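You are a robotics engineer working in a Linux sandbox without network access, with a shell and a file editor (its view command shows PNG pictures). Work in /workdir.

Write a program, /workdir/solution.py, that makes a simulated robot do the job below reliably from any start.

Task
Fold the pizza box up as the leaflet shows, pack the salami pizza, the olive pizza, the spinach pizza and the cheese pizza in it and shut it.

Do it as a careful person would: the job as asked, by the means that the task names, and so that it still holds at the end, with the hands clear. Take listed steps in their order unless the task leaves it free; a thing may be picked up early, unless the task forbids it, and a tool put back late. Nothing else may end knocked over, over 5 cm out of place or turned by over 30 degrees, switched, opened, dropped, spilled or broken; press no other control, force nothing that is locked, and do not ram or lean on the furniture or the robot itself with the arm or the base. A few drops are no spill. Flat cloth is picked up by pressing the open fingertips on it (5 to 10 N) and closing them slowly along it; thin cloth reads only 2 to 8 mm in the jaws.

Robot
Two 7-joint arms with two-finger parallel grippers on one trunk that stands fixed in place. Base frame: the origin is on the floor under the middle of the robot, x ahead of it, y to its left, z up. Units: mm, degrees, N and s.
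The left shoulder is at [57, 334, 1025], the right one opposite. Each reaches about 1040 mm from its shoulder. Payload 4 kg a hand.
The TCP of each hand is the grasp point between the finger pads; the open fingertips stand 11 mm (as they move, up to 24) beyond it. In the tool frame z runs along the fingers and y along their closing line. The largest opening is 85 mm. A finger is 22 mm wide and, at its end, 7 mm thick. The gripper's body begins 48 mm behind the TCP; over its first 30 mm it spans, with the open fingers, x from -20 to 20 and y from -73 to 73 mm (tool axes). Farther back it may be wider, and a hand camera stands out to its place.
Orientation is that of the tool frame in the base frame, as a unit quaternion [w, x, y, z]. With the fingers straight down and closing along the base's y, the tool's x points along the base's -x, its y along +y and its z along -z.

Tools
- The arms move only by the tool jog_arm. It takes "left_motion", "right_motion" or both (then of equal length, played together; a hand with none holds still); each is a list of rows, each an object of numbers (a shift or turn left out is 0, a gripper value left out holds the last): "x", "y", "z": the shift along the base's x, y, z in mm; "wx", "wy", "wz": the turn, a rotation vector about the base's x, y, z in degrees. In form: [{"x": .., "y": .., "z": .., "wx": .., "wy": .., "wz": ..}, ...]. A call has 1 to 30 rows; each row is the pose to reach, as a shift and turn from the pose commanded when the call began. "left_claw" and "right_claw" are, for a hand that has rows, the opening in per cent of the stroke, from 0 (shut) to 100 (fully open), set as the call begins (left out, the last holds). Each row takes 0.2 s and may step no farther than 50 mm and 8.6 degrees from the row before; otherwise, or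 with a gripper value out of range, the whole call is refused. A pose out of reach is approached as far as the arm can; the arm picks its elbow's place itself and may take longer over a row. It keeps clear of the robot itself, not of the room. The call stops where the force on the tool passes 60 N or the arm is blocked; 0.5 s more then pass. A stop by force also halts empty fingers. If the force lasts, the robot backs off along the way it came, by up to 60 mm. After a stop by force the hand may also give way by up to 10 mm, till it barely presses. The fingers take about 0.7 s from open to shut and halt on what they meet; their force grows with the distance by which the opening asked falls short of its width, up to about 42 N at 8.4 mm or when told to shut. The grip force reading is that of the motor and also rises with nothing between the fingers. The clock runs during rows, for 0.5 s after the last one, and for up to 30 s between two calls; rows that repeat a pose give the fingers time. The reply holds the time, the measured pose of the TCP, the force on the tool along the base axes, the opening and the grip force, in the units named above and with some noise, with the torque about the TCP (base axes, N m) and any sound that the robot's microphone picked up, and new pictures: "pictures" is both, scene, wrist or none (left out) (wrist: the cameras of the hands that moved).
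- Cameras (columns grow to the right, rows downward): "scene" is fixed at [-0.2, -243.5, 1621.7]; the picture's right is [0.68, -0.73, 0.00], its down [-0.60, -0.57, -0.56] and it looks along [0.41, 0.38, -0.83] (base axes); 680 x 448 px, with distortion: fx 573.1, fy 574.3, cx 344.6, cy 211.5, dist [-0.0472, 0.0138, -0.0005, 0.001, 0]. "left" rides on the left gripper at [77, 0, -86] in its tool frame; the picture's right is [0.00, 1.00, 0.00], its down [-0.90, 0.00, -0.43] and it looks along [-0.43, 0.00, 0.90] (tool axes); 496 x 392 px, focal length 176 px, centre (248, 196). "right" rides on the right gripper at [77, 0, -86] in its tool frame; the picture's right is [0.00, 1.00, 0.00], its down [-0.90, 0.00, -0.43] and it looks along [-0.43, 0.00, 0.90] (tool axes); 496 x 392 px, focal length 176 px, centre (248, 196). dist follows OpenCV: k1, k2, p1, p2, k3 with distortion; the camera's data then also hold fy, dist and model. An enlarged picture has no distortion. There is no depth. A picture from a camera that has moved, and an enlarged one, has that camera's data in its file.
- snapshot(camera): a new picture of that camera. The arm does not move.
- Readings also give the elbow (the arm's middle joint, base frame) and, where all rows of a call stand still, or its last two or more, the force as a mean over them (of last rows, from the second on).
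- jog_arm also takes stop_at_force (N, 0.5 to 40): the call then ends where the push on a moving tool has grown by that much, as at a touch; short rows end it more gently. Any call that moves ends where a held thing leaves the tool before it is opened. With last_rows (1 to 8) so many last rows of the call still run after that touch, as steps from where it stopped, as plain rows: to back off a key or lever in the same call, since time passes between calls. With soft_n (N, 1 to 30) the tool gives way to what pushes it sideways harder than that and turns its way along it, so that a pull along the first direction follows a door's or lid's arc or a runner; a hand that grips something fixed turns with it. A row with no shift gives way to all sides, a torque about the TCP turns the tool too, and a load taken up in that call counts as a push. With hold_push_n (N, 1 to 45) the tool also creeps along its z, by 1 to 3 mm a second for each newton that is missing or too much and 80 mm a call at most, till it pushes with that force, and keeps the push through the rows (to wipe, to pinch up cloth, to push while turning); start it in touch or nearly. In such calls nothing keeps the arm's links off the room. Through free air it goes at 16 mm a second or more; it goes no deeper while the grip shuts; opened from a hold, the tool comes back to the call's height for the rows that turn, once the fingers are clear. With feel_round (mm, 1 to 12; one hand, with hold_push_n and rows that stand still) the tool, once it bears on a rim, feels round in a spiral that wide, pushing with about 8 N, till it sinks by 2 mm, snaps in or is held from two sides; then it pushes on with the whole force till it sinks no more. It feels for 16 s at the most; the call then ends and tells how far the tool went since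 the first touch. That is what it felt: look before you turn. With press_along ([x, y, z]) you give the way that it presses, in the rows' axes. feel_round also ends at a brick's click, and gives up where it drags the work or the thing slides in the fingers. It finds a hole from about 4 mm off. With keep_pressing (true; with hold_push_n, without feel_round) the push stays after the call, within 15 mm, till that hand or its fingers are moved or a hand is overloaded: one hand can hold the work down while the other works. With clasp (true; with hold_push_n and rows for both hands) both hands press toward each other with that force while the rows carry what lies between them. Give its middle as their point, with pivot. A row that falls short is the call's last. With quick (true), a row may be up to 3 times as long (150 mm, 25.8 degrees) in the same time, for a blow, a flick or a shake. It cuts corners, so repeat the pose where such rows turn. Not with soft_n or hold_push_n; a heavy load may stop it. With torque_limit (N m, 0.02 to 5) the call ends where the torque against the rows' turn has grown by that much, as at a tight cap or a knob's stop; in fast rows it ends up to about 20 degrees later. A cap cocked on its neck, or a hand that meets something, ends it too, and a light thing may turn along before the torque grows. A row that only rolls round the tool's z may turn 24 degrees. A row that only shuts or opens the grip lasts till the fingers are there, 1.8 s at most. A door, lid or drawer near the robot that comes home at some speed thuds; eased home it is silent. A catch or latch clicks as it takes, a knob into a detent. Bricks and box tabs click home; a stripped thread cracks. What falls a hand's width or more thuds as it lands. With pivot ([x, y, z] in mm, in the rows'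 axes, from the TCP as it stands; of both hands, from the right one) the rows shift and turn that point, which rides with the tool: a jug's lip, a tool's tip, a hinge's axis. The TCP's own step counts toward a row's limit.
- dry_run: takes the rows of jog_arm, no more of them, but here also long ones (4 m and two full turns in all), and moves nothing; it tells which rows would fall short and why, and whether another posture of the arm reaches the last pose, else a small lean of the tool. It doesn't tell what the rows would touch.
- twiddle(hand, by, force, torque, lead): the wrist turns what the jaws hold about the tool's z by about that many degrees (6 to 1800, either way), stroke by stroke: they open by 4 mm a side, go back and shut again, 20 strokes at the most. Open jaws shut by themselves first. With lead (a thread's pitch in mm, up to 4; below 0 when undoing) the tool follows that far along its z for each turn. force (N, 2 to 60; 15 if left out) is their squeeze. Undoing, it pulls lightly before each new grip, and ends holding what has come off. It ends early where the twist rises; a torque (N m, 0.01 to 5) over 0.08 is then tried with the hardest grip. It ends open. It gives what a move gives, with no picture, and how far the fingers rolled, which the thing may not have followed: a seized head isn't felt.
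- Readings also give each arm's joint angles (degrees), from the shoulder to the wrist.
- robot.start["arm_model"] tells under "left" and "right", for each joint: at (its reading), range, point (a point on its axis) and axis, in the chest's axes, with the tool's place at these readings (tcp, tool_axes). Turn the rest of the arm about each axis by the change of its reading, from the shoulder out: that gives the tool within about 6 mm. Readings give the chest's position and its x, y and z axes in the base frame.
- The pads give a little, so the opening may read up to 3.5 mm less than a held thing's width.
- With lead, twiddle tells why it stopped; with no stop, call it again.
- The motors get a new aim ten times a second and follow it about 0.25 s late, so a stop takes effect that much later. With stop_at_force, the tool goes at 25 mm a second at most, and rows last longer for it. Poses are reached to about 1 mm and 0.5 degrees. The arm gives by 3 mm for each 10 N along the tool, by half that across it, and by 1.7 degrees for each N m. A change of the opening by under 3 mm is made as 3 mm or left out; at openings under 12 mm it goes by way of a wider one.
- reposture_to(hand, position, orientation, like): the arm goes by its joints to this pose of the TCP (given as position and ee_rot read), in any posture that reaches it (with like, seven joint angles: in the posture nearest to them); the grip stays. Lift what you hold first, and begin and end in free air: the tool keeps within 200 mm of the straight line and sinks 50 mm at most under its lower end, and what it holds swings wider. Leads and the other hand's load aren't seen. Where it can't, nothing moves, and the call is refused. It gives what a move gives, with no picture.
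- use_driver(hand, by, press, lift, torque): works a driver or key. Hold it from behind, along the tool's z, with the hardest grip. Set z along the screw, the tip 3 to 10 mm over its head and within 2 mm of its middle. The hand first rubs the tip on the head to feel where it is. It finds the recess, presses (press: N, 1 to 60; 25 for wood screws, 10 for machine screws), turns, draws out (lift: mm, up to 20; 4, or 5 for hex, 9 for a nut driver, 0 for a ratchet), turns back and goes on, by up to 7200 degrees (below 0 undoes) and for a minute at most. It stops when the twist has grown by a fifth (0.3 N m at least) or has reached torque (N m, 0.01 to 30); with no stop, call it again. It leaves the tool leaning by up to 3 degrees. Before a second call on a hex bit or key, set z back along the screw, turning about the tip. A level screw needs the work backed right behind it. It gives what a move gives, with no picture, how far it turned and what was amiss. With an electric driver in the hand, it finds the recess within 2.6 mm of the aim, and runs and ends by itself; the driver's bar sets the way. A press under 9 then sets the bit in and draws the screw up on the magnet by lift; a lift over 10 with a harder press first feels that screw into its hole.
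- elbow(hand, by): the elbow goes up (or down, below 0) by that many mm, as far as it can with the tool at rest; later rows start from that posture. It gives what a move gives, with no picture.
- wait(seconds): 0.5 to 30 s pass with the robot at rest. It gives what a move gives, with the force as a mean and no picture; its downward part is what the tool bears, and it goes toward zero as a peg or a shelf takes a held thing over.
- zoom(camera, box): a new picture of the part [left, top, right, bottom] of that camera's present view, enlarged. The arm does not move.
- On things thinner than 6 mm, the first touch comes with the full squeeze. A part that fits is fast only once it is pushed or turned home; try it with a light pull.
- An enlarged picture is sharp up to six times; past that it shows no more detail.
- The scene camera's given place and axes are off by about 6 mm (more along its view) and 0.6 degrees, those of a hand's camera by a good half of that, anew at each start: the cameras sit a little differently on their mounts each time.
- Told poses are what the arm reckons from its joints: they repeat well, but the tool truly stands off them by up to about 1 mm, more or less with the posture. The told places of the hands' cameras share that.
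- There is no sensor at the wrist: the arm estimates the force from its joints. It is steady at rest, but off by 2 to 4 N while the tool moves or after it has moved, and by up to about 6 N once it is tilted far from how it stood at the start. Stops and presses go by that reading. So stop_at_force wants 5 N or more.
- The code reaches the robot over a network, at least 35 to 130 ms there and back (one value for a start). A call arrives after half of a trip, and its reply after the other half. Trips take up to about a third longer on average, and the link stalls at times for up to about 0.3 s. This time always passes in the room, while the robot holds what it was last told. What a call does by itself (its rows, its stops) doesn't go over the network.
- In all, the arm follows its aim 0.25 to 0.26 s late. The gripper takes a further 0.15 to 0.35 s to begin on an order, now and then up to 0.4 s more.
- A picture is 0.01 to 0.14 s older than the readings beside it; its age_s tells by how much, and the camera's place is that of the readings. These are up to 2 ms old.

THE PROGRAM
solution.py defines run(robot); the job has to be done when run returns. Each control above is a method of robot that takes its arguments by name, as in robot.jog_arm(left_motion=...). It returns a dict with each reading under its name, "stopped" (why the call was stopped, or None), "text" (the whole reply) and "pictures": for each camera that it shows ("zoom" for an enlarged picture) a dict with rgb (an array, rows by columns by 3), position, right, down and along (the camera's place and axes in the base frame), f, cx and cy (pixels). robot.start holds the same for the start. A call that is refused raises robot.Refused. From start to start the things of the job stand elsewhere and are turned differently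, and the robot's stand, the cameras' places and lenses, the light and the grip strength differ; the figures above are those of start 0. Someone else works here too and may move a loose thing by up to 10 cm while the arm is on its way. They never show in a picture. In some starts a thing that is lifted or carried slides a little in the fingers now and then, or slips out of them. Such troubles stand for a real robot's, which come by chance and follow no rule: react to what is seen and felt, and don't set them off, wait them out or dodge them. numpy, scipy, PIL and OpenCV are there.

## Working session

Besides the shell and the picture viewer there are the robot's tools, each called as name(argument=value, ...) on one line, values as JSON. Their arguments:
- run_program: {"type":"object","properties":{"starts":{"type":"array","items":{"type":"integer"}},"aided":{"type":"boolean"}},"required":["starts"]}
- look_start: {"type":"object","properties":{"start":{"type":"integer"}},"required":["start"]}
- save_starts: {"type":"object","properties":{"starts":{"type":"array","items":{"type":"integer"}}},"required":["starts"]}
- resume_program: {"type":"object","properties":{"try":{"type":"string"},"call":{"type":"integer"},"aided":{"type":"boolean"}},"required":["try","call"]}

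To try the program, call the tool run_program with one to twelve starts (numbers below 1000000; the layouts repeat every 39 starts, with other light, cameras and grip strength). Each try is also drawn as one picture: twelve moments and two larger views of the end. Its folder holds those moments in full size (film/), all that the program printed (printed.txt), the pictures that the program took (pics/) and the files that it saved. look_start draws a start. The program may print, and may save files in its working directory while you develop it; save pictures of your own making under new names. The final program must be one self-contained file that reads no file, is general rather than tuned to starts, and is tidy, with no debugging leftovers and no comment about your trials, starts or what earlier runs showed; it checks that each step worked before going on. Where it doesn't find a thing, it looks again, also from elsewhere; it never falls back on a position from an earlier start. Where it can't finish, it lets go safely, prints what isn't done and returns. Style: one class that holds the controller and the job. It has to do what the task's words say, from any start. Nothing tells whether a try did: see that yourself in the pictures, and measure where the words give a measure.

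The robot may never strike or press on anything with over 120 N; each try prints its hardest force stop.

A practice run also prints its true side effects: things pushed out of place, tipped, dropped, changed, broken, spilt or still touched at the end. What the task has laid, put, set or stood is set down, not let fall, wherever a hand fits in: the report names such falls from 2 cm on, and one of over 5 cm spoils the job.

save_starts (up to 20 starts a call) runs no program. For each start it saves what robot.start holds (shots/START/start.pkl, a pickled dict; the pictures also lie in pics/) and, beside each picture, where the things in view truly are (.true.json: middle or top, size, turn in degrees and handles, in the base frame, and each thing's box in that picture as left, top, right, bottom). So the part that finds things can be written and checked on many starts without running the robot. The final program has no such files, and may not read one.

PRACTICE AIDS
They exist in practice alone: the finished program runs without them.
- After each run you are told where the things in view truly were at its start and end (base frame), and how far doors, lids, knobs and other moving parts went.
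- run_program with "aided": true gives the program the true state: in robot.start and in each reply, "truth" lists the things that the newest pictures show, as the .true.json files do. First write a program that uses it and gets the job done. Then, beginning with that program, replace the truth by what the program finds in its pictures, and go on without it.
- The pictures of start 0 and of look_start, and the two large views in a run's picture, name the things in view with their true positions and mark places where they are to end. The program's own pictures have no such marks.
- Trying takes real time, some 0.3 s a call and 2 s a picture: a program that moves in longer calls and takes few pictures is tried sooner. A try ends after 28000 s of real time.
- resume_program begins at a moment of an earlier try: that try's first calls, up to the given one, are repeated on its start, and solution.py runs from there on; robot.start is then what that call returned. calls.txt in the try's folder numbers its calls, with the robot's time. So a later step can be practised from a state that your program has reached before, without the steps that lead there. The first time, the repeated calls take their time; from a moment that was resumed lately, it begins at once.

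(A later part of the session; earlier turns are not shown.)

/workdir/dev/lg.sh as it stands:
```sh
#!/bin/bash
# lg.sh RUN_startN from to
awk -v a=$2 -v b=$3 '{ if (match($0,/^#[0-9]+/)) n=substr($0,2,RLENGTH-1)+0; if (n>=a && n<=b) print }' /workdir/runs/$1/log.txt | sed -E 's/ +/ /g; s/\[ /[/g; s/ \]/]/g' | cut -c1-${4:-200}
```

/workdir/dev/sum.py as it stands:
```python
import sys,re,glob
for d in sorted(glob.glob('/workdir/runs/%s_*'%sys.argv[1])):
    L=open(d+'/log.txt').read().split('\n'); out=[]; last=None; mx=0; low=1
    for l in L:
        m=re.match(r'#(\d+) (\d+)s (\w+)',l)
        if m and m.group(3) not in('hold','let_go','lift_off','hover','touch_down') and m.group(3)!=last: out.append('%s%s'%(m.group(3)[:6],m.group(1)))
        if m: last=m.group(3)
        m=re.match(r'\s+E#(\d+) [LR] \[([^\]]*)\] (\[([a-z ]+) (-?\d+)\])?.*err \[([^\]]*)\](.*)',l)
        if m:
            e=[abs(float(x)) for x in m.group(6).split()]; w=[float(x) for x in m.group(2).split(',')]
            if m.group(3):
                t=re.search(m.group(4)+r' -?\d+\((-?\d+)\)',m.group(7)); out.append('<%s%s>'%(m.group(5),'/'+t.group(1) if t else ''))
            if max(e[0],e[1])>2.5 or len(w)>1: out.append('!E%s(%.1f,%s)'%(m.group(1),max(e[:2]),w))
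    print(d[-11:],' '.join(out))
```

run_program(starts=[9,35,27,30], aided=true)

```text
start 9: the program ran to its end; ended at 829 s after 507 calls; force stops 0; side effects: none; picture: runs/042_start9/film.png
truly, at the start (base frame, mm): pizza box middle [477.0, 306.0, 741.0], turned -10.0 degrees; salami pizza middle [442.0, -78.0, 760.0], turned -99.0 degrees; pizza box inside top [477.0, 308.0, 743.0], turned -10.0 degrees; olive pizza middle [451.0, 6.0, 760.0], turned -97.0 degrees; spinach pizza middle [556.0, -90.0, 760.0], turned -95.0 degrees; cheese pizza middle [564.0, -6.0, 760.0], turned -93.0 degrees; pizza box back wall middle [498.0, 425.0, 741.0], turned to -0.0 degrees (shut 90.0, open 0.0); pizza box right side middle [591.0, 286.0, 741.0], turned to 0.0 degrees (shut 90.0, open 0.0); pizza box right back ear middle [611.0, 405.0, 741.0], turned to 0.0 degrees (shut 90.0, open 0.0); pizza box left side middle [363.0, 326.0, 741.0], turned to 0.0 degrees (shut 90.0, open 0.0); pizza box left back ear middle [384.0, 444.0, 741.0], turned to 0.0 degrees (shut 90.0, open 0.0); pizza box front wall middle [456.0, 187.0, 741.0], turned to -0.0 degrees (shut 90.0, open 0.0); leaflet middle [793.0, 305.0, 873.0], turned -86.0 degrees; pizza box right front ear middle [570.0, 166.0, 741.0], turned to -0.0 degrees (shut 90.0, open 0.0); pizza box lid middle [517.0, 539.0, 741.0], turned to 0.0 degrees (shut 90.0, open 0.0); pizza box wall top middle [452.0, 160.0, 741.0], turned to -0.0 degrees (shut 90.0, open 0.0)
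truly, at the end (base frame, mm): pizza box middle [488.0, 183.0, 741.0], turned 2.0 degrees; pizza box inside top [488.0, 185.0, 743.0], turned 2.0 degrees; cheese pizza middle [455.0, 147.0, 753.0], turned -178.0 degrees; pizza box back wall middle [484.0, 281.0, 766.0], turned to 87.5 degrees (shut 90.0, open 0.0); pizza box wall top middle [491.0, 90.0, 790.0], turned to 88.0 degrees (shut 90.0, open 0.0); pizza box left back ear middle [420.0, 274.0, 766.0], turned to 89.4 degrees (shut 90.0, open 0.0); pizza box right back ear middle [549.0, 279.0, 766.0], turned to 89.5 degrees (shut 90.0, open 0.0); pizza box front wall middle [491.0, 86.0, 766.0], turned to 89.4 degrees (shut 90.0, open 0.0); pizza box inner wall middle [491.0, 93.0, 766.0], turned to 91.1 degrees (shut 90.0, open 0.0); pizza box lid flap middle [491.0, 98.0, 763.0], turned to 85.2 degrees (shut 90.0, open 0.0); serving board middle [503.0, -42.0, 745.0], turned -96.0 degrees; pizza box lid middle [488.0, 190.0, 786.0], turned to 94.5 degrees (shut 90.0, open 0.0); pizza box left lid wing middle [405.0, 185.0, 768.0], turned to 101.8 degrees (shut 90.0, open 0.0); pizza box right lid wing middle [572.0, 191.0, 767.0], turned to 97.1 degrees (shut 90.0, open 0.0); pizza box right side middle [579.0, 186.0, 766.0], turned to 89.6 degrees (shut 90.0, open 0.0); pizza box left side middle [396.0, 180.0, 766.0], turned to 89.6 degrees (shut 90.0, open 0.0)
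truly, parts that move: pizza box back wall turns from 90 (shut) to 0 (open) degrees: -0 at the start, -0.1 to 90.6 on the way, 87.5 at the end; pizza box right side turns from 90 (shut) to 0 (open) degrees: 0 at the start, 0 to 141.9 on the way, 89.6 at the end; pizza box right back ear turns from 90 (shut) to 0 (open) degrees: 0 at the start, -16.2 to 172 on the way, 89.5 at the end; pizza box left side turns from 90 (shut) to 0 (open) degrees: 0 at the start, 0 to 147.2 on the way, 89.6 at the end; pizza box left back ear turns from 90 (shut) to 0 (open) degrees: 0 at the start, -29.8 to 172 on the way, 89.4 at the end; pizza box front wall turns from 90 (shut) to 0 (open) degrees: -0 at the start, -0 to 90.6 on the way, 89.4 at the end; pizza box right front ear turns from 90 (shut) to 0 (open) degrees: -0 at the start, -16.3 to 171.8 on the way, 89.6 at the end; pizza box lid turns from 90 (shut) to 0 (open) degrees: 0 at the start, -1.1 to 94.6 on the way, 94.5 at the end
Done: the box is folded, packed and shut.

start 35: the program ran to its end; ended at 925 s after 581 calls; force stops 0; side effects: none; picture: runs/042_start35/film.png
truly, at the start (base frame, mm): pizza box middle [373.0, 263.0, 741.0], turned -18.0 degrees; salami pizza middle [372.0, -69.0, 760.0], turned -100.0 degrees; pizza box inside top [374.0, 265.0, 743.0], turned -18.0 degrees; olive pizza middle [381.0, 15.0, 760.0], turned -98.0 degrees; spinach pizza middle [485.0, -82.0, 760.0], turned -96.0 degrees; cheese pizza middle [495.0, 2.0, 760.0], turned -94.0 degrees; green shaker lid middle [670.0, 0.0, 820.0], turned -90.0 degrees; oregano shaker middle [670.0, 0.0, 776.0], turned -90.0 degrees; serving board middle [433.0, -33.0, 745.0], turned -97.0 degrees; pizza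 box back wall middle [411.0, 378.0, 741.0], turned to -0.0 degrees (shut 90.0, open 0.0); pizza box right back ear middle [520.0, 341.0, 741.0], turned to 0.0 degrees (shut 90.0, open 0.0); pizza box right front ear middle [445.0, 111.0, 741.0], turned to -0.0 degrees (shut 90.0, open 0.0); pizza box right side middle [483.0, 227.0, 741.0], turned to 0.0 degrees (shut 90.0, open 0.0); pizza box left back ear middle [301.0, 413.0, 741.0], turned to 0.0 degrees (shut 90.0, open 0.0); pizza box lid middle [447.0, 488.0, 741.0], turned to 0.0 degrees (shut 90.0, open 0.0); pizza box left side middle [263.0, 299.0, 741.0], turned to 0.0 degrees (shut 90.0, open 0.0)
truly, at the end (base frame, mm): pizza box middle [388.0, 195.0, 741.0], turned 3.0 degrees; pizza box inside top [388.0, 196.0, 743.0], turned 3.0 degrees; spinach pizza middle [354.0, 161.0, 753.0], turned -177.0 degrees; cheese pizza middle [425.0, 160.0, 753.0], turned -178.0 degrees; pizza box back wall middle [384.0, 292.0, 766.0], turned to 87.4 degrees (shut 90.0, open 0.0); pizza box wall top middle [392.0, 101.0, 790.0], turned to 88.5 degrees (shut 90.0, open 0.0); pizza box right back ear middle [449.0, 291.0, 766.0], turned to 89.4 degrees (shut 90.0, open 0.0); pizza box left back ear middle [319.0, 285.0, 766.0], turned to 89.4 degrees (shut 90.0, open 0.0); pizza box front wall middle [392.0, 98.0, 766.0], turned to 89.4 degrees (shut 90.0, open 0.0); pizza box lid flap middle [392.0, 110.0, 769.0], turned to 86.9 degrees (shut 90.0, open 0.0); pizza box inner wall middle [392.0, 105.0, 766.0], turned to 90.7 degrees (shut 90.0, open 0.0); serving board middle [433.0, -33.0, 745.0], turned -97.0 degrees; pizza box lid middle [388.0, 202.0, 789.0], turned to 92.7 degrees (shut 90.0, open 0.0); pizza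 box right lid wing middle [473.0, 202.0, 771.0], turned to 96.0 degrees (shut 90.0, open 0.0); pizza box left lid wing middle [305.0, 195.0, 771.0], turned to 101.8 degrees (shut 90.0, open 0.0); pizza box right side middle [480.0, 199.0, 766.0], turned to 89.2 degrees (shut 90.0, open 0.0)
truly, parts that move: pizza box back wall turns from 90 (shut) to 0 (open) degrees: -0 at the start, -0.2 to 90.6 on the way, 87.4 at the end; pizza box right back ear turns from 90 (shut) to 0 (open) degrees: 0 at the start, -14.9 to 172 on the way, 89.4 at the end; pizza box right front ear turns from 90 (shut) to 0 (open) degrees: -0 at the start, -14.9 to 172 on the way, 89.6 at the end; pizza box right side turns from 90 (shut) to 0 (open) degrees: 0 at the start, 0 to 141.7 on the way, 89.2 at the end; pizza box left back ear turns from 90 (shut) to 0 (open) degrees: 0 at the start, -21.8 to 172 on the way, 89.4 at the end; pizza box lid turns from 90 (shut) to 0 (open) degrees: 0 at the start, -1.1 to 92.7 on the way, 92.7 at the end; pizza box left side turns from 90 (shut) to 0 (open) degrees: 0 at the start, 0 to 143.9 on the way, 89.2 at the end; pizza box right lid wing turns from 90 (shut) to 0 (open) degrees: 0 at the start, 0 to 162.2 on the way, 96 at the end
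Done: the box is folded, packed and shut.

start 27: the program ran to its end; ended at 763 s after 501 calls; force stops 0; side effects: none; picture: runs/042_start27/film.png
truly, at the start (base frame, mm): pizza box middle [327.0, 168.0, 741.0], turned -4.0 degrees; salami pizza middle [455.0, -93.0, 760.0], turned 78.0 degrees; pizza box inside top [327.0, 170.0, 743.0], turned -4.0 degrees; olive pizza middle [441.0, -176.0, 760.0], turned 80.0 degrees; spinach pizza middle [342.0, -74.0, 760.0], turned 82.0 degrees; cheese pizza middle [329.0, -157.0, 760.0], turned 84.0 degrees; leaflet middle [659.0, 223.0, 873.0], turned -92.0 degrees; green shaker lid middle [620.0, -100.0, 820.0], turned -90.0 degrees; pizza box right back ear middle [451.0, 279.0, 741.0], turned to 0.0 degrees (shut 90.0, open 0.0); oregano shaker middle [620.0, -100.0, 776.0], turned -90.0 degrees; pizza box right side middle [442.0, 160.0, 741.0], turned to 0.0 degrees (shut 90.0, open 0.0); serving board middle [392.0, -125.0, 745.0], turned 81.0 degrees; pizza box back wall middle [336.0, 288.0, 741.0], turned to -0.0 degrees (shut 90.0, open 0.0); pizza box right lid wing middle [450.0, 399.0, 741.0], turned to 0.0 degrees (shut 90.0, open 0.0); pizza box right front ear middle [433.0, 37.0, 741.0], turned to -0.0 degrees (shut 90.0, open 0.0); pizza box lid middle [344.0, 404.0, 741.0], turned to 0.0 degrees (shut 90.0, open 0.0)
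truly, at the end (base frame, mm): pizza box middle [355.0, 104.0, 741.0], turned 0.0 degrees; salami pizza middle [390.0, 146.0, 753.0], turned 0.0 degrees; pizza box inside top [355.0, 106.0, 743.0], turned 0.0 degrees; olive pizza middle [319.0, 147.0, 753.0], turned 0.0 degrees; pizza box back wall middle [356.0, 202.0, 766.0], turned to 87.6 degrees (shut 90.0, open 0.0); pizza box wall top middle [354.0, 10.0, 790.0], turned to 88.6 degrees (shut 90.0, open 0.0); pizza box right back ear middle [420.0, 197.0, 766.0], turned to 89.5 degrees (shut 90.0, open 0.0); pizza box left back ear middle [291.0, 198.0, 766.0], turned to 89.5 degrees (shut 90.0, open 0.0); pizza box front wall middle [354.0, 7.0, 766.0], turned to 89.4 degrees (shut 90.0, open 0.0); pizza box inner wall middle [355.0, 14.0, 766.0], turned to 90.6 degrees (shut 90.0, open 0.0); pizza box lid flap middle [355.0, 19.0, 763.0], turned to 85.2 degrees (shut 90.0, open 0.0); serving board middle [392.0, -125.0, 745.0], turned 81.0 degrees; pizza box lid middle [355.0, 111.0, 786.0], turned to 94.5 degrees (shut 90.0, open 0.0); pizza box right lid wing middle [440.0, 108.0, 767.0], turned to 97.5 degrees (shut 90.0, open 0.0); pizza box left lid wing middle [272.0, 109.0, 768.0], turned to 101.2 degrees (shut 90.0, open 0.0); pizza box right side middle [447.0, 103.0, 766.0], turned to 89.6 degrees (shut 90.0, open 0.0)
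truly, parts that move: pizza box right back ear turns from 90 (shut) to 0 (open) degrees: 0 at the start, -13.8 to 172 on the way, 89.5 at the end; pizza box right side turns from 90 (shut) to 0 (open) degrees: 0 at the start, 0 to 141.2 on the way, 89.6 at the end; pizza box back wall turns from 90 (shut) to 0 (open) degrees: -0 at the start, -0.8 to 90.7 on the way, 87.6 at the end; pizza box right lid wing turns from 90 (shut) to 0 (open) degrees: 0 at the start, 0 to 168.9 on the way, 97.5 at the end; pizza box right front ear turns from 90 (shut) to 0 (open) degrees: -0 at the start, -13.9 to 171.7 on the way, 89.6 at the end; pizza box lid turns from 90 (shut) to 0 (open) degrees: 0 at the start, -1.1 to 94.6 on the way, 94.5 at the end; pizza box left back ear turns from 90 (shut) to 0 (open) degrees: 0 at the start, -21.4 to 172 on the way, 89.5 at the end; pizza box left side turns from 90 (shut) to 0 (open) degrees: 0 at the start, 0 to 143.8 on the way, 89.6 at the end
Done: the box is folded, packed and shut.

start 30: the program ran to its end; ended at 1039 s after 637 calls; force stops 1, the hardest at 66 N; side effects: pizza box lid is still touched; picture: runs/042_start30/film.png
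truly, at the start (base frame, mm): pizza box middle [510.0, 59.0, 741.0], turned 5.0 degrees; salami pizza middle [515.0, -274.0, 760.0], turned -91.0 degrees; pizza box inside top [510.0, 61.0, 743.0], turned 5.0 degrees; olive pizza middle [511.0, -191.0, 760.0], turned -89.0 degrees; spinach pizza middle [629.0, -270.0, 760.0], turned -87.0 degrees; cheese pizza middle [625.0, -186.0, 760.0], turned -85.0 degrees; pizza box right side middle [626.0, 69.0, 741.0], turned to 0.0 degrees (shut 90.0, open 0.0); pizza box back wall middle [500.0, 180.0, 741.0], turned to -0.0 degrees (shut 90.0, open 0.0); pizza box right back ear middle [615.0, 189.0, 741.0], turned to 0.0 degrees (shut 90.0, open 0.0); pizza box front wall middle [521.0, -61.0, 741.0], turned to -0.0 degrees (shut 90.0, open 0.0); pizza box left side middle [395.0, 49.0, 741.0], turned to 0.0 degrees (shut 90.0, open 0.0); pizza box right front ear middle [636.0, -53.0, 741.0], turned to -0.0 degrees (shut 90.0, open 0.0); pizza box wall top middle [523.0, -88.0, 741.0], turned to -0.0 degrees (shut 90.0, open 0.0); pizza box left back ear middle [385.0, 169.0, 741.0], turned to 0.0 degrees (shut 90.0, open 0.0); leaflet middle [796.0, 136.0, 873.0], turned -84.0 degrees; pizza box inner wall middle [526.0, -115.0, 741.0], turned to 0.0 degrees (shut 90.0, open 0.0)
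truly, at the end (base frame, mm): pizza box middle [481.0, 10.0, 741.0], turned 2.0 degrees; salami pizza middle [517.0, 43.0, 753.0], turned 180.0 degrees; pizza box inside top [480.0, 12.0, 743.0], turned 2.0 degrees; olive pizza middle [442.0, 43.0, 753.0], turned -177.0 degrees; spinach pizza middle [517.0, -28.0, 753.0], turned -180.0 degrees; cheese pizza middle [446.0, -29.0, 753.0], turned -177.0 degrees; pizza box lid middle [478.0, 82.0, 863.0], turned to 58.2 degrees (shut 90.0, open 0.0); pizza box lid flap middle [480.0, 17.0, 935.0], turned to 79.8 degrees (shut 90.0, open 0.0); pizza box right lid wing middle [562.0, 67.0, 856.0], turned to 100.8 degrees (shut 90.0, open 0.0); pizza box left lid wing middle [396.0, 62.0, 856.0], turned to 102.5 degrees (shut 90.0, open 0.0); pizza box wall top middle [483.0, -84.0, 790.0], turned to 88.6 degrees (shut 90.0, open 0.0); pizza box front wall middle [483.0, -87.0, 766.0], turned to 89.4 degrees (shut 90.0, open 0.0); pizza box inner wall middle [483.0, -80.0, 766.0], turned to 90.5 degrees (shut 90.0, open 0.0); pizza box back wall middle [477.0, 118.0, 763.0], turned to 62.5 degrees (shut 90.0, open 0.0); pizza box right back ear middle [542.0, 103.0, 765.0], turned to 93.2 degrees (shut 90.0, open 0.0); pizza box left back ear middle [414.0, 99.0, 765.0], turned to 95.1 degrees (shut 90.0, open 0.0)
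truly, parts that move: pizza box right side turns from 90 (shut) to 0 (open) degrees: 0 at the start, 0 to 142.7 on the way, 91.6 at the end; pizza box back wall turns from 90 (shut) to 0 (open) degrees: -0 at the start, -1.4 to 90.6 on the way, 62.5 at the end; pizza box right back ear turns from 90 (shut) to 0 (open) degrees: 0 at the start, -18.5 to 172 on the way, 93.2 at the end; pizza box front wall turns from 90 (shut) to 0 (open) degrees: -0 at the start, -0 to 90.5 on the way, 89.4 at the end; pizza box left side turns from 90 (shut) to 0 (open) degrees: 0 at the start, 0 to 143.9 on the way, 91.2 at the end; pizza box right front ear turns from 90 (shut) to 0 (open) degrees: -0 at the start, -18.5 to 171.9 on the way, 89.6 at the end; pizza box wall top turns from 90 (shut) to 0 (open) degrees: -0 at the start, -0 to 90.6 on the way, 88.6 at the end; pizza box left back ear turns from 90 (shut) to 0 (open) degrees: 0 at the start, -21.8 to 172 on the way, 95.1 at the end
Could not shut the lid: the box was lost from sight.
Could not shut the lid: the box was lost from sight.
Could not shut the lid: a move was stopped: stopped in row 6 (left hand): the force on the tool passed its limit at 66 N (the readings are from after the stop); the commanded pose is now the measured one.
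Not done: shut the lid.
```

```bash
cd /workdir && ls runs | tail -5 && python3 dev/sum.py 042 && grep -h STEP runs/042_start30/log.txt runs/042_start35/log.txt | tr '\n' ';'
```

```text
041_start9
042_start27
042_start30
042_start35
042_start9
042_start27 take_p1 find_b6 survey10 slide22 fold35 <1> lift_e38 fold47 <24> bend_o50 fold58 <84> !E69(1.5,[0.0, 0.0, 0.0, 0.0, 0.75]) fold75 <-1> lift_e78 fold87 <26> bend_o90 fold98 <84> <86> !E103(2.6,[0.87]) tuck_e104 <83> <86> tuck_e115 <85> <85> tuck_e134 <84> <83> tuck_e145 <85> <4/0> !E163(3.1,[1.0]) lift_e164 <34/30> !E172(3.3,[0.98]) roll_f173 latch_180 <90> !E190(3.0,[0.85]) slide198 fold211 <-1> lift_e214 fold223 <25> bend_o226 fold234 <122/101> fold240 <-1> lift_e243 fold252 <26> bend_o255 fold261 <59/56> fold275 <2/0> lift_e278 fold287 <25/23> bend_o290 fold298 <112/102> !E300(3.4,[0.87]) raise_312 <-0> raise_322 <12> raise_332 <39/12> seek337 pick340 set_in349 releas360 see_bo362 seek365 pick368 set_in377 releas388 see_bo390 seek393 pick396 set_in405 releas409 seek411 pick414 set_in423 !E431(0.6,[0.0, 0.0, 0.0, 0.0, 0.82]) releas437 see_bo439 seek442 pick445 set_in454 !E462(1.0,[0.0, 0.0, 0.0, 0.0, 0.83]) releas468 see_bo470 shut_l473 shut490 <90/94> !E501(0.5,[0.0, 0.0, 0.0, 0.0, 0.0, 0.0, 0.0, 0.0, 0.91])
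042_start30 take_p1 find_b6 survey10 slide22 slide34 slide46 fold59 <2/0> lift_e62 fold71 <2> lift_e74 fold83 <24> bend_o86 fold94 <86> fold108 <-1> lift_e111 fold120 <25/23> bend_o123 fold131 <85> <86> tuck_e137 <85> <86> tuck_e156 <78> <78> tuck_e167 <84> <85> tuck_e178 <83> <4/0> lift_e196 <36/34> roll_f205 latch_212 <90> slide231 slide243 fold256 <0> lift_e259 fold268 <27/24> bend_o271 fold279 <101> fold285 <-1> lift_e288 fold297 <29> bend_o300 fold306 <57> fold320 <2> lift_e323 fold332 <28/24> bend_o335 fold343 <100/103> raise_357 <-0> raise_367 <11> raise_377 <39/12> seek382 pick385 set_in394 releas405 see_bo407 seek410 pick413 set_in423 releas434 see_bo436 seek439 pick445 set_in455 !E463(0.2,[0.0, 0.0, 0.0, 0.0, 0.89]) releas469 see_bo471 seek474 pick477 set_in486 !E494(0.2,[0.0, 0.0, 0.0, 0.0, 0.82]) releas500 see_bo502 shut_l505 shut522 <18/44> !E533(0.9,[0.0, 0.0, 0.0, 0.0, 0.0, 0.0, 0.0, 0.0, 0.72]) shut_l534 !E542(1.3,[0.0, 0.0, 0.0, 0.0, 0.0, 0.0, 0.0, 0.0, 0.54, 0.54, 0.54, 0.54]) shut555 <12/50> shut_l561 !E569(0.6,[0.0, 0.0, 0.0, 0.0, 0.0, 0.0, 0.0, 0.0, 0.72]) shut582 <93/51> !E593(61.4,[0.0, 0.27, 0.0, 0.0, 0.0, 0.0, 0.0, 0.0, 0.0, 0.0, 0.0, 0.0]) draw_b595 take_p598 shut_l603 !E611(61.4,[0.0, 0.0, 0.0, 0.0, 0.0, 0.0, 0.0, 0.0, 0.0, 0.0, 0.0, 0.0]) draw_b613 take_p616 shut_l621 !E629(1.4,[0.0, 0.0, 0.0, 0.0, 0.0, 0.0, 0.0, 0.0, 0.0, 0.57, 0.58, 0.58]) draw_b635
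042_start35 take_p1 find_b6 survey10 slide22 slide34 slide46 fold59 <1> lift_e62 fold71 <26/24> bend_o74 fold82 <86> fold96 <-0> lift_e99 fold108 <24> bend_o111 fold119 <84> <86> tuck_e125 <85> <86> tuck_e136 <83> <83> tuck_e155 <85> <84> tuck_e166 <83> <3/0> lift_e185 <32/29> roll_f194 latch_201 <90> slide219 fold231 <-1> lift_e234 fold243 <5> lift_e246 fold255 <25> bend_o258 fold266 <97> fold272 <-1> lift_e275 fold284 <27> bend_o287 fold293 <57> fold307 <5/0> lift_e310 fold319 <24/22> bend_o322 fold330 <100/103> raise_344 <0> raise_354 <11> raise_364 <39/12> seek369 pick372 set_in381 releas392 see_bo394 seek397 pick400 set_in409 releas420 see_bo422 seek425 pick428 set_in437 !E445(1.9,[0.0, 0.0, 0.0, 0.0, 0.83]) releas452 seek454 pick457 seek463 pick466 seek472 pick475 seek481 pick484 seek490 pick493 seek499 pick502 set_in511 releas522 see_bo524 seek527 pick530 set_in539 releas550 see_bo552 shut_l555 shut570 <91/93> !E581(0.5,[0.0, 0.0, 0.0, 0.0, 0.0, 0.0, 0.0, 0.0, 0.99])
/042_start9 take_p1 find_b6 survey10 slide22 fold35 <2> lift_e38 fold47 <25> bend_o50 fold58 <88> fold72 <0> lift_e75 fold84 <24> bend_o87 fold95 <84> !E97(1.9,[0.65, 0.0, 0.0, 0.0]) <86> tuck_e101 <84> <88> tuck_e112 <83> <83> tuck_e131 <86> <84> tuck_e142 <83> <3/0> lift_e160 <34/28> roll_f169 latch_175 <92/89> slide194 fold206 <0> lift_e209 fold218 <24> bend_o221 fold229 <101/99> fold235 <-2> lift_e238 fold247 <28> bend_o250 fold256 <56> fold270 <1> lift_e273 fold282 <26> bend_o285 fold293 <100/103> raise_307 <-0> raise_317 <11> raise_327 <40/12> seek332 pick335 set_in344 releas355 see_bo357 seek360 pick363 set_in372 releas383 see_bo385 seek388 pick391 set_in401 !E409(1.4,[0.0, 0.0, 0.0, 0.0, 0.78]) releas415 see_bo417 seek420 pick423 set_in432 !E440(1.5,[0.0, 0.0, 0.0, 0.0, 0.82]) releas446 see_bo448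 shut_l451 shut466 <43/94> !E477(2.5,[0.0, 0.0, 0.0, 0.0, 0.0, 0.0, 0.0, 0.0, 0.64, 0.64, 0.6, 0.64]) shut_l478 !E483(1.0,[0.0, 0.0, 0.0, 0.0, 0.53, 0.53, 0.53, 0.53]) shut496 <90/94> !E507(1.1,[0.0, 0.0, 0.0, 0.0, 0.0, 0.0, 0.0, 0.0, 0.96])
STEP 0 lay the blank square;STEP 50 fold the near side;STEP 96 fold the far side;STEP 133 tuck the far back ear;STEP 144 tuck the near back ear;STEP 163 tuck the near front ear;STEP 174 tuck the far front ear;STEP 185 fold and latch the front wall;STEP 223 slide the tray to the board;STEP 247 fold the far wing;STEP 281 fold the flap;STEP 308 fold the near wing;STEP 345 raise the lid;STEP 381 pack the salami pizza;STEP 409 pack the olive pizza;STEP 438 pack the spinach pizza;STEP 473 pack the cheese pizza;STEP 504 shut the lid;STEP 0 lay the blank square;STEP 50 fold the near side;STEP 84 fold the far side;STEP 121 tuck the far back ear;STEP 132 tuck the near back ear;STEP 143 tuck the near front ear;STEP 162 tuck the far front ear;STEP 173 fold and latch the front wall;STEP 211 slide the tray to the board;STEP 222 fold the far wing;STEP 268 fold the flap;STEP 295 fold the near wing;STEP 332 raise the lid;STEP 368 pack the salami pizza;STEP 396 pack the olive pizza;STEP 424 pack the spinach pizza;STEP 526 pack the cheese pizza;STEP 554 shut the lid;
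```

View /workdir/runs/042_start35/film.png

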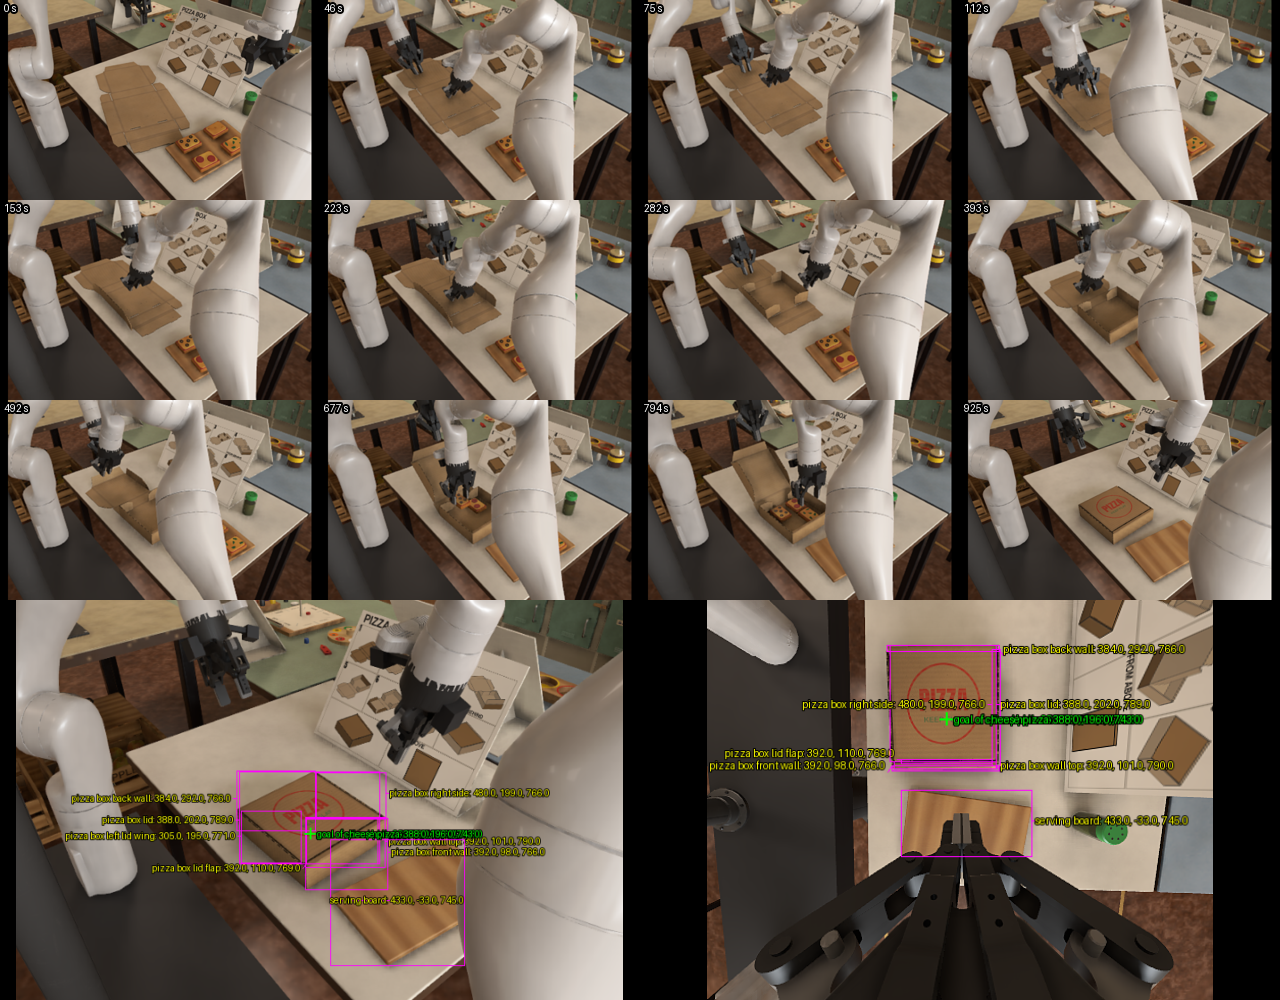

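```bash
cd /workdir && dev/lg.sh 042_start30 502 560 230
```

```text
#502 782s see_box R [0.2 -39. 149.6 -89.9 -0.1 0.2] F[0.8 3.5 0.1] o58.0 g0 
 P#504 [('salami', '[0.7 -0.9 -0.1 0.]'), ('olive', '[-1.3 -0.4 -0.1 0.2]'), ('cheese', '[-1. -1.4 -0.1 -0.8]'), ('spinach', '[0.7 -0.9 -0.1 -1.8]')]
STEP 504 shut the lid
#505 787s shut_lid L [0.2 380. 240.4 179.9 -0.1 -30.1] F[-0.2 -3.4 -1.6] o85.2 g0 R [0.3 -109.8 129.7 -89.9 -0.2 34.8] F[1.5 2.7 -0.4] o0.0 g26 
 E#507 R [0.99] [476.7 70.7 739.9 1.5] err [0.7 -1.3 -0.1 0.5] near wing 100(102), far wing 101(97)
#508 790s shut_lid L [0.4 324.1 73.7 180.1 -0.1 -30.1] F[-0. -1.5 -1.1] o85.2 g0 R [-0.2 -118.9 23.9 -89.9 0. 35.3] F[0.6 1.4 -1.4] o0.0 g26 
#509 791s shut_lid R [-0.4 -108.9 21.9 -89.8 -0.2 35.3] F[0.4 2.1 0.6] o0.0 g26 
#510 796s shut_lid L [0.1 80. 59.6 180.1 -0.1 -30.3] F[-0.6 -1.6 2.3] o85.2 g1 
 T: cheese pizza [442, 33, 753] y-178.0 t0 spinach pizza [513, 35, 753] y-178.0 t0 olive pizza [439, 111, 753] y-179.0 t0 salami pizza [512, 113, 753] y-179.0 t0 pizza box [477, 70, 741] y1.0 t0 back_wall=91 lid=48
#511 798s shut_lid L [0. 55.7 42. 180.1 -0.1 -30.3] F[-1. -1.3 3.] o85.2 g0 
 T: lid=70
#512 799s shut_lid R [-0. -128.9 74.3 -89.9 0.1 35.3] F[1. 0.9 0.7] o0.0 g26 
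#513 802s shut_lid R [0.1 -86.8 70.1 -89.9 -0.1 35.1] F[2.3 -2.3 -1.1] o0.0 g25 
 T: lid_flap=94 back_wall=86
#514 804s shut_lid L [1. 55.4 40.7 179.7 0.2 -31.8] F[-2.9 2.5 21.] o86.5 g3 R [0.6 -87. 57. -90. 0. 35.] F[1.5 -2.8 -1.1] o0.0 g25 
 T: lid_flap=97 lid=76 Fback_ear=89 Nback_ear=89
#515 805s shut_lid R [-0.4 -112.2 61. -90. -0. 34.9] F[0.4 1.5 -0.2] o0.0 g26 stopped in row 3 (left hand): LEFT
 T: lid_flap=61 back_wall=88
#516 807s shut_lid R [-0.3 -63.1 87.6 -90.1 -0.1 34.8] F[0.6 -5.8 -3.6] o0.0 g25 
 T: cheese pizza [444, 34, 753] y-178.0 t0 spinach pizza [515, 37, 753] y-178.0 t0 olive pizza [441, 113, 753] y-179.0 t0 salami pizza [513, 115, 753] y-179.0 t0 pizza box [479, 72, 741] y2.0 t0 lid_flap=147 back_wall=85 lid=73
#517 809s shut_lid R [1.2 -62.2 61.5 -90. -0. 34.9] F[1.8 -0.4 1.9] o0.0 g25 stopped in row 8 (left hand): LEFT
 T: cheese pizza [444, 36, 753] y-178.0 t0 lid_flap=140 lid=78
#518 811s shut_lid R [0.4 -59.9 68.2 -90. 0.1 34.9] F[-0.1 -1.6 -1.3] o0.0 g24 
 T: lid_flap=143 lid=76
#519 813s shut_lid L [2.4 208.1 188. 180. 0.4 -31.2] F[-1.7 -3.7 -0.5] o85.2 g0 
 T: cheese pizza [443, 40, 753] y-178.0 t0 spinach pizza [515, 43, 753] y-178.0 t0 olive pizza [440, 119, 753] y-179.0 t0 salami pizza [513, 121, 753] y-178.0 t0 pizza box [478, 78, 741] y2.0 t0 lid_flap=81 lid=44
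#520 816s shut_lid R [-0.5 -58.2 167.6 -90. 0. 35.] F[1.4 0.9 -1.1] o0.0 g27 
#522 823s shut R [-110.7 -89.1 118.8 -90. 0.3 20.2] F[0.8 1.7 0.8] o0.0 g26 
#525 826s shut R [69.7 -89.7 120.3 -90. -0.1 20.2] F[-0.1 0.8 -1.2] o0.0 g26 
#528 830s shut R [70.5 -89.8 190.7 -90. 0.2 19.8] F[1.8 2.4 -1.6] o0.0 g26 
 T: back_wall=50
#531 834s shut R [28. -159.5 230. -90. 0.2 20.1] F[1.2 1.7 -0.8] o0.0 g27 
 E#533 R [0.0, 0.0, 0.0, 0.0, 0.0, 0.0, 0.0, 0.0, 0.72] [lid 18] [477.6 77.1 739.9 1.9] err [-0.4 -0.9 -0.1 -0.1] near back ear 95(89), far back ear 95(89), back wall 88(50), lid 18(44), near wing 92(102), far wing 92(97), flap 88
#534 838s shut_lid L [2.3 382.6 247.9 180. 0.5 -31.1] F[0.6 -2.6 0.] o85.2 g0 R [0. -109.9 130.5 -90.1 -0.1 34.9] F[2.8 1.3 -0.8] o0.0 g26 
#537 841s shut_lid R [0.1 -110.4 200.8 -90.1 0. 35.2] F[0.2 1.2 -0.9] o0.0 g27 
#540 845s shut_lid R [-42.7 -178.9 240. -89.8 0. 34.6] F[2.9 2.1 0.] o0.0 g26 
 E#542 R [0.0, 0.0, 0.0, 0.0, 0.0, 0.0, 0.0, 0.0, 0.54, 0.54, 0.54, 0.54] [477.7 76.7 739.9 1.7] err [-0.3 -1.3 -0.1 -0.3] near back ear 95(89), far back ear 95(89), back wall 88(50), lid 18(44), near wing 92(102), far wing 92(97)
#543 852s shut_lid L [2.1 326.1 82.2 179.9 0.1 -31.2] F[0.1 -1.5 -0.6] o85.2 g0 R [0.2 -119.2 24.8 -90.3 0.1 35.4] F[0.3 0.8 -1.5] o0.0 g26 
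#544 853s shut_lid R [0.1 -108.9 22.2 -90.3 0. 35.3] F[1.3 0.9 -0.8] o0.0 g26 
#545 857s shut_lid L [4.6 84.7 77.9 179.6 0.6 -32.8] F[-2.8 6.8 19.6] o86.8 g4 
 T: cheese pizza [444, 38, 753] y-178.0 t0 spinach pizza [515, 40, 753] y-178.0 t0 olive pizza [441, 116, 753] y-179.0 t0 salami pizza [513, 118, 753] y-179.0 t0 pizza box [479, 75, 741] y2.0 t0 lid=59 back_wall=70 Fback_ear=93 Nb
#546 859s shut_lid L [1.7 58.1 50.3 179.9 0.2 -31.3] F[-2.7 -1.8 -0.1] o85.2 g0 
 T: back_wall=85 lid=70
#547 861s shut_lid R [0.4 -129.7 75.1 -90.3 0. 35.3] F[2.1 1.6 -1.5] o0.0 g26 
#548 863s shut_lid R [0.5 -85.7 72.3 -90.3 0. 35.3] F[0.6 1.3 -1.] o0.0 g25 
 T: lid_flap=87
#549 865s shut_lid L [2.8 55.7 43.8 179.6 0.2 -32.3] F[-3.4 -3. 11.1] o85.5 g1 R [0.1 -85.8 58. -90.3 0. 35.3] F[0.3 -0.1 -1.3] o0.0 g25 
 T: lid_flap=91 lid=74 Fback_ear=89 Nback_ear=89
#550 868s shut_lid R [0.6 -57.1 93.3 -90.1 0.3 35.5] F[-0.5 0.8 5.8] o0.0 g25 
 T: cheese pizza [444, 43, 753] y-178.0 t0 spinach pizza [515, 46, 753] y-178.0 t0 olive pizza [441, 121, 753] y-179.0 t0 salami pizza [513, 123, 753] y-178.0 t0 pizza box [479, 81, 741] y2.0 t0 back_wall=87 lid_flap=78 lid=81 Fli
#551 871s shut_lid R [0.4 -60.2 68.3 -90.3 0.3 35.2] F[0.8 0.9 3.1] o0.0 g25 
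 T: back_wall=90 lid_flap=44 lid=86
#552 873s shut_lid L [1.9 208.7 188.2 179.9 0.2 -31.2] F[-0.6 -2.1 -1.4] o85.2 g0 
 T: lid_flap=43 Nside=89
#553 876s shut_lid R [-0. -59.4 167.5 -90.3 0.3 35.2] F[0.8 0.9 -0.7] o0.0 g26 
 T: lid=50 lid_flap=67
#555 883s shut R [-110.2 -89.3 119.1 -89.9 0. 19.9] F[2.3 1.9 -0.5] o0.0 g26 
#558 886s shut R [70. -90. 120.1 -90. -0.3 20.] F[2.2 2.1 0.1] o0.0 g27 
 E#560 R [0.82] [lid 12] [479.1 80.5 739.9 1.9] err [0.1 0.5 -0.1 -0.1] near back ear 95(90), far back ear 95(90), back wall 88(90), lid 12(50), near wing 92(102), far wing 92(96), flap 88(67)
```

```bash
cd /workdir && dev/lg.sh 042_start35 424 470 200
```

```text
#425 691s seek R [60.9 -240. 169.8 -1.8 -0.3 0.] F[1.2 -0.2 -0.1] o0.0 g30 
 P#427 [('spinach', '[-0.9 1.2 0.9 0.8]'), ('cheese', '[-1.1 1.2 0.9 0.]')]
#428 695s pick R [86. -279.9 69.7 -7.5 0.5 0.1] F[0.9 -2. 0.4] o64.8 g0 
 P#430 [('cheese', '[-0.6 2.5 0.9 -0.2]'), ('spinach', '[-0.4 2. 0.9 0.2]')]
#431 698s pick R [85.5 -279.6 35.8 -7.4 -0.2 -0.1] F[0.7 -0.2 -0.3] o64.8 g0 
 P#433 [('spinach', '[-0.4 1.7 0.9 0.2]')]
#434 700s pick R [86. -279.8 31.5 -8. 0.1 -0.4] F[-1.5 -0.1 0.8] o64.8 g0 
#435 702s pick R [86.1 -280.1 12. -8. 0.1 -0.4] F[0.1 1. 1.] o64.8 g0 
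#436 704s pick R [86.1 -280. 12.5 -8. 0.2 -0.4] F[-0.2 1.2 2.4] o45.6 g2 
#437 705s set_in_box R [85.8 -280.2 66.8 -8. 0.2 -0.4] F[0.4 0.1 0.7] o45.6 g2 
 T: spinach pizza [485, -81, 814] y-96.0 t0
 H#439 spinach [-0. 0.1] 2.2 True
#440 709s set_in_box R [36.4 -36.3 68. -89.9 0.2 -0.] F[-1.1 -0.5 0.4] o45.6 g2 
 T: spinach pizza [426, 161, 815] y-178.0 t1
#443 712s set_in_box R [35.6 -36.1 137.7 -90.2 0.2 -0.] F[0.6 -0.2 1.] o45.6 g2 
 T: spinach pizza [426, 161, 885] y-178.0 t0
 T: spinach pizza [426, 161, 884] y-178.0 t1
 E#445 R [0.0, 0.0, 0.0, 0.0, 0.83] [387.8 197.9 740.9 2.2] err [-0.2 1.9 0.9 0.2] near back ear 95(92), near wing 100(103)
#446 715s set_in_box R [36.5 -35.5 68. -89.8 -0. -0.3] F[-1.5 -0.2 0.8] o45.6 g2 
 T: spinach pizza [426, 164, 815] y-178.0 t0
 H#448 spinach [-0. 0.1] 1.9 True
#449 718s set_in_box R [35.7 -36. 28.7 -90.3 -0.4 -0.1] F[-0.2 -0.1 0.2] o45.6 g2 
 T: spinach pizza [426, 163, 776] y-178.0 t0
#450 720s set_in_box R [35.6 -36.6 5.2 -90.3 -0.4 -0.1] F[-2.2 0.1 1.9] o45.6 g2 stopped in row 7 (right hand): LEFT
 T: spinach pizza [425, 163, 753] y-178.0 t0
#451 720s set_in_box R [35.6 -36.6 5.2 -90.3 -0.4 -0.1] F[-2.3 -0. 2.] o45.6 g2 
#452 722s release R [36.3 -36.3 5.1 -89.9 0.1 0.1] F[-0.1 -0.3 1.1] o58.5 g0 
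#453 724s release R [36.2 -36.2 72. -89.9 0. 0.] F[1.7 -0.7 0.4] o58.5 g0 
#454 728s seek R [60.4 -241.9 168.9 -2.1 0. 0.] F[-1.3 0. 1.1] o0.0 g32 
 P#456 [('cheese', '[-1.4 1.5 0.9 0.]'), ('spinach', '[0.4 4.6 0.9 0.]')]
#457 733s pick R [37.1 -32.1 68.2 -90.6 0.3 -0.] F[-0.3 0.1 1.3] o65.3 g0 
 P#459 [('spinach', '[-74.9 75.6 0.9 -0.5]'), ('salami', '[0.9 0.8 0.9 -0.5]')]
#460 738s pick R [-36.2 42.4 69.2 -0.7 0. 0.2] F[-0.7 0.7 -1.1] o77.2 g0 
 P#462 [('olive', '[-0.1 1.6 0.9 -0.2]'), ('salami', '[1.1 0.8 0.9 -0.2]')]
#463 743s seek R [61.6 -240.7 170.2 -2. -0.1 -0.1] F[0.7 -0.3 0.6] o0.0 g34 
 P#465 [('spinach', '[0.6 4.3 0.9 -0.2]'), ('cheese', '[-1.1 1.2 0.9 0.]')]
#466 748s pick R [36.7 -32.8 66.5 -90.6 -0.2 -0.1] F[1.4 -0.1 0.4] o65.3 g0 
 P#468 [('spinach', '[-74.6 75.5 0.9 -0.5]'), ('salami', '[1.1 0.8 0.9 -0.5]')]
#469 754s pick R [-35.7 41.7 68.5 -0.6 0.2 0.2] F[-0.4 -0.1 1.6] o77.2 g0 
 P#471 [('olive', '[-0.4 1.5 0.9 -0.5]'), ('salami', '[1.1 0.8 0.9 -0.8]')]
```

```bash
cd /workdir && dev/lg.sh 042_start27 473 492 200; echo; dev/lg.sh 042_start35 555 572 200 | cut -c1-170; grep -n "T:" runs/042_start30/log.txt | grep -i "wing\|side" | tail -8 | cut -c1-60,200-400; ls runs/042_start30/pics | tail -30 | tr '\n' ' '
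```

```text
#473 712s shut_lid L [-0.2 378.8 240.5 180.2 0.3 -30.1] F[-2.2 2.2 -0.8] o84.9 g0 R [0.2 -110. 129.8 -90.2 0.1 34.8] F[1.7 0.2 -0.9] o0.0 g25 
 E#475 R [0.98] [355.8 104.3 740. -0.5] err [0.8 -0.7 0. -0.5] far wing 103(98), flap 59(56)
#476 716s shut_lid L [-0.3 324.6 74.3 179.8 -0.2 -29.9] F[-0.9 2.8 -0.7] o84.9 g0 R [-0.1 -119.3 24.2 -89.9 0.2 35.1] F[0.5 0.2 -0.1] o0.0 g25 
#477 717s shut_lid R [-0.3 -108.3 22. -90. 0.2 35.1] F[0.8 -0.3 -1.4] o0.0 g25 
#478 722s shut_lid L [-0.7 80.7 60.7 179.8 -0.1 -30.] F[-2.9 4. 1.5] o85.2 g1 
 T: back_wall=91 lid=47
#479 724s shut_lid L [0. 55.8 42. 179.8 -0.1 -30.] F[-3.9 3.7 1.9] o85.2 g0 
 T: lid=70
#480 725s shut_lid R [0.6 -129.7 74.2 -89.9 0.2 35.] F[0.1 -1.8 -1.7] o0.0 g25 
#481 728s shut_lid R [-0.4 -86.8 70.3 -90. 0.2 34.7] F[-0.4 -4.1 -1.2] o0.0 g21 
 T: lid_flap=97 back_wall=86
#482 729s shut_lid L [0.5 56.2 43. 179.7 0.1 -31.3] F[-4.5 6.3 3.2] o85.6 g2 R [-0.4 -87.4 59.3 -90.1 0.1 34.6] F[-0.6 -1.6 0.] o0.0 g21 stopped in row 3 (left hand): LEFT
 T: lid=74 Fback_ear=92 Nback_ear=92
#483 731s shut_lid L [-0.1 55.8 32.3 180. 0.2 -30.1] F[-5.6 6.6 8.7] o86.5 g3 R [-0.1 -85.7 56.8 -90. 0. 34.4] F[-0.5 -3.5 -0.6] o0.0 g21 
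 T: spinach pizza [392, 69, 753] y0.0 t0 lid_flap=111 lid=82 Fback_ear=90 Nback_ear=90
#484 732s shut_lid R [-0.3 -109.3 66.3 -90. 0. 35.1] F[-0.1 -0.1 -1.6] o0.0 g25 stopped in row 3 (left hand): LEFT
 T: lid_flap=91 lid=84
#485 734s shut_lid R [-0.9 -59. 88.5 -90. 0. 35.1] F[-0.6 -0.1 -0.6] o0.0 g25 
#486 738s shut_lid R [-0.4 -59.6 50.4 -90. 0.2 35.2] F[-0.2 -2.8 10.4] o0.0 g21 
 T: back_wall=88 lid_flap=85 lid=94
#487 740s shut_lid L [-0.5 206. 180.5 180.2 0.3 -29.9] F[-2.7 1. 0.6] o84.9 g0 
 T: Nside=90
#488 742s shut_lid R [-1. -59.5 146.7 -90. 0.2 35.1] F[-0.6 -1.1 -1.7] o0.0 g25 
#490 749s shut R [-109.5 -89.8 116.2 -90.2 0.1 19.9] F[1.2 -0.4 -1.7] o0.0 g25 

#555 877s shut_lid L [0.1 379.1 240.9 179.9 -0. -30.1] F[-0.6 0.6 0.4] o84.8 g0 R [-0.3 -110.3 130.2 -89.9 0.1 35.] F[1.5 -0.4 -1.3] o0.0 g34 
 E#557 R [0.99] [387.8 196.1 740.9 2.3] err [-0.2 0.1 0.9 0.3] near back ear 95(92), near wing 100(103)
#558 880s shut_lid L [-0.6 322.8 74.7 179.8 -0.1 -30.3] F[-1.2 -0.3 1.7] o84.8 g0 R [0.2 -118.2 23.5 -90. -0.4 35.2] F[3.2 -1.9 0.8] o0.0 g33 
#559 881s shut_lid R [0.4 -108.3 21. -90. -0.4 35.2] F[2.6 -0.4 0.3] o0.0 g34 
#560 886s shut_lid L [-0.6 79.9 60.5 180.3 0.1 -30.4] F[1.2 1.9 4.3] o85.2 g1 
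 T: cheese pizza [425, 160, 753] y-178.0 t0 salami pizza [423, 238, 753] y-178.0 t0 back_wall=91 lid=47
#561 888s shut_lid L [-0.4 54.8 42.6 180.1 0.2 -30.4] F[-0.5 0.3 4.4] o85.2 g1 
 T: lid=70
#562 889s shut_lid R [0.4 -128.9 74.2 -90. -0.3 35.1] F[0.9 -0.3 0.5] o0.0 g34 
#563 892s shut_lid R [0.1 -87.5 69.3 -90.1 -0.3 34.8] F[2.4 -5.9 0.1] o0.0 g32 
 T: lid_flap=91 back_wall=85 lid=72 Nback_ear=89 Fback_ear=89
#564 894s shut_lid L [0. 54.2 33.4 179.9 0.3 -30.7] F[-1.3 2.1 9.9] o86.0 g4 R [0.5 -85.9 56.5 -90.1 -0.4 34.9] F[1.4 -1.7 0.9] o0.0 g32 
 T: lid_flap=111 back_wall=86 lid=81
#565 896s shut_lid R [0. -58.5 89. -90. -0.4 35.2] F[2.5 0.4 0.2] o0.0 g34 
 T: lid_flap=91 lid=82
#566 900s shut_lid R [-0.1 -59.3 56.9 -90. -0.3 35.1] F[2.2 -1.7 0.2] o0.0 g32 
 T: back_wall=87 lid_flap=87 lid=92
#567 902s shut_lid L [-0.5 205.6 180.2 180. 0.2 -29.9] F[0.1 -2.1 -0.1] o84.8 g0 
#568 904s shut_lid R [-0.3 -58.8 156.3 -90. -0.3 35.1] F[2.5 -0. 0.6] o0.0 g34 
#570 911s shut R [-109.5 -89.8 119.4 -90. 0.3 20.1] F[-0.9 -0.1 0.2] o0.0 g34 
531:      T: lid_flap=43 Nside=89
546:      T: cheese pizza [446, 36, 753] y-178.0 t0 spinach 0 t0 back_wall=67 Flid_wing=103 Fback_ear=103 Nback_ear=103
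554:      T: back_wall=67 lid_flap=80 Fback_ear=102 Nback_ea
556:      T: Fback_ear=106 Nback_ear=105 Fside=92 Flid_wing=
558:      T: Flid_wing=105 Nlid_wing=106 Nside=91
560:      T: lid=51 Flid_wing=101 Nlid_wing=103
592:      T: cheese pizza [447, -32, 754] y-178.0 t1 spinach t1 lid=61 back_wall=68 Fback_ear=110 Flid_wing=103 Nback_ear=110
596:      T: cheese pizza [446, -29, 753] y-177.0 t0 spinach0 t0 lid=58 Flid_wing=101 back_wall=63
610_right.json 610_right.png 613_right.json 613_right.png 616_right.json 616_right.png 619_right.json 619_right.png 622_right.json 622_right.png 638_right.json 638_right.png 641_right.json 641_right.png 644_right.json 644_right.png 647_right.json 647_right.png 660_right.json 660_right.png 663_right.json 663_right.png 666_right.json 666_right.png 679_right.json 679_right.png 682_right.json 682_right.png 685_right.json 685_right.png 
```

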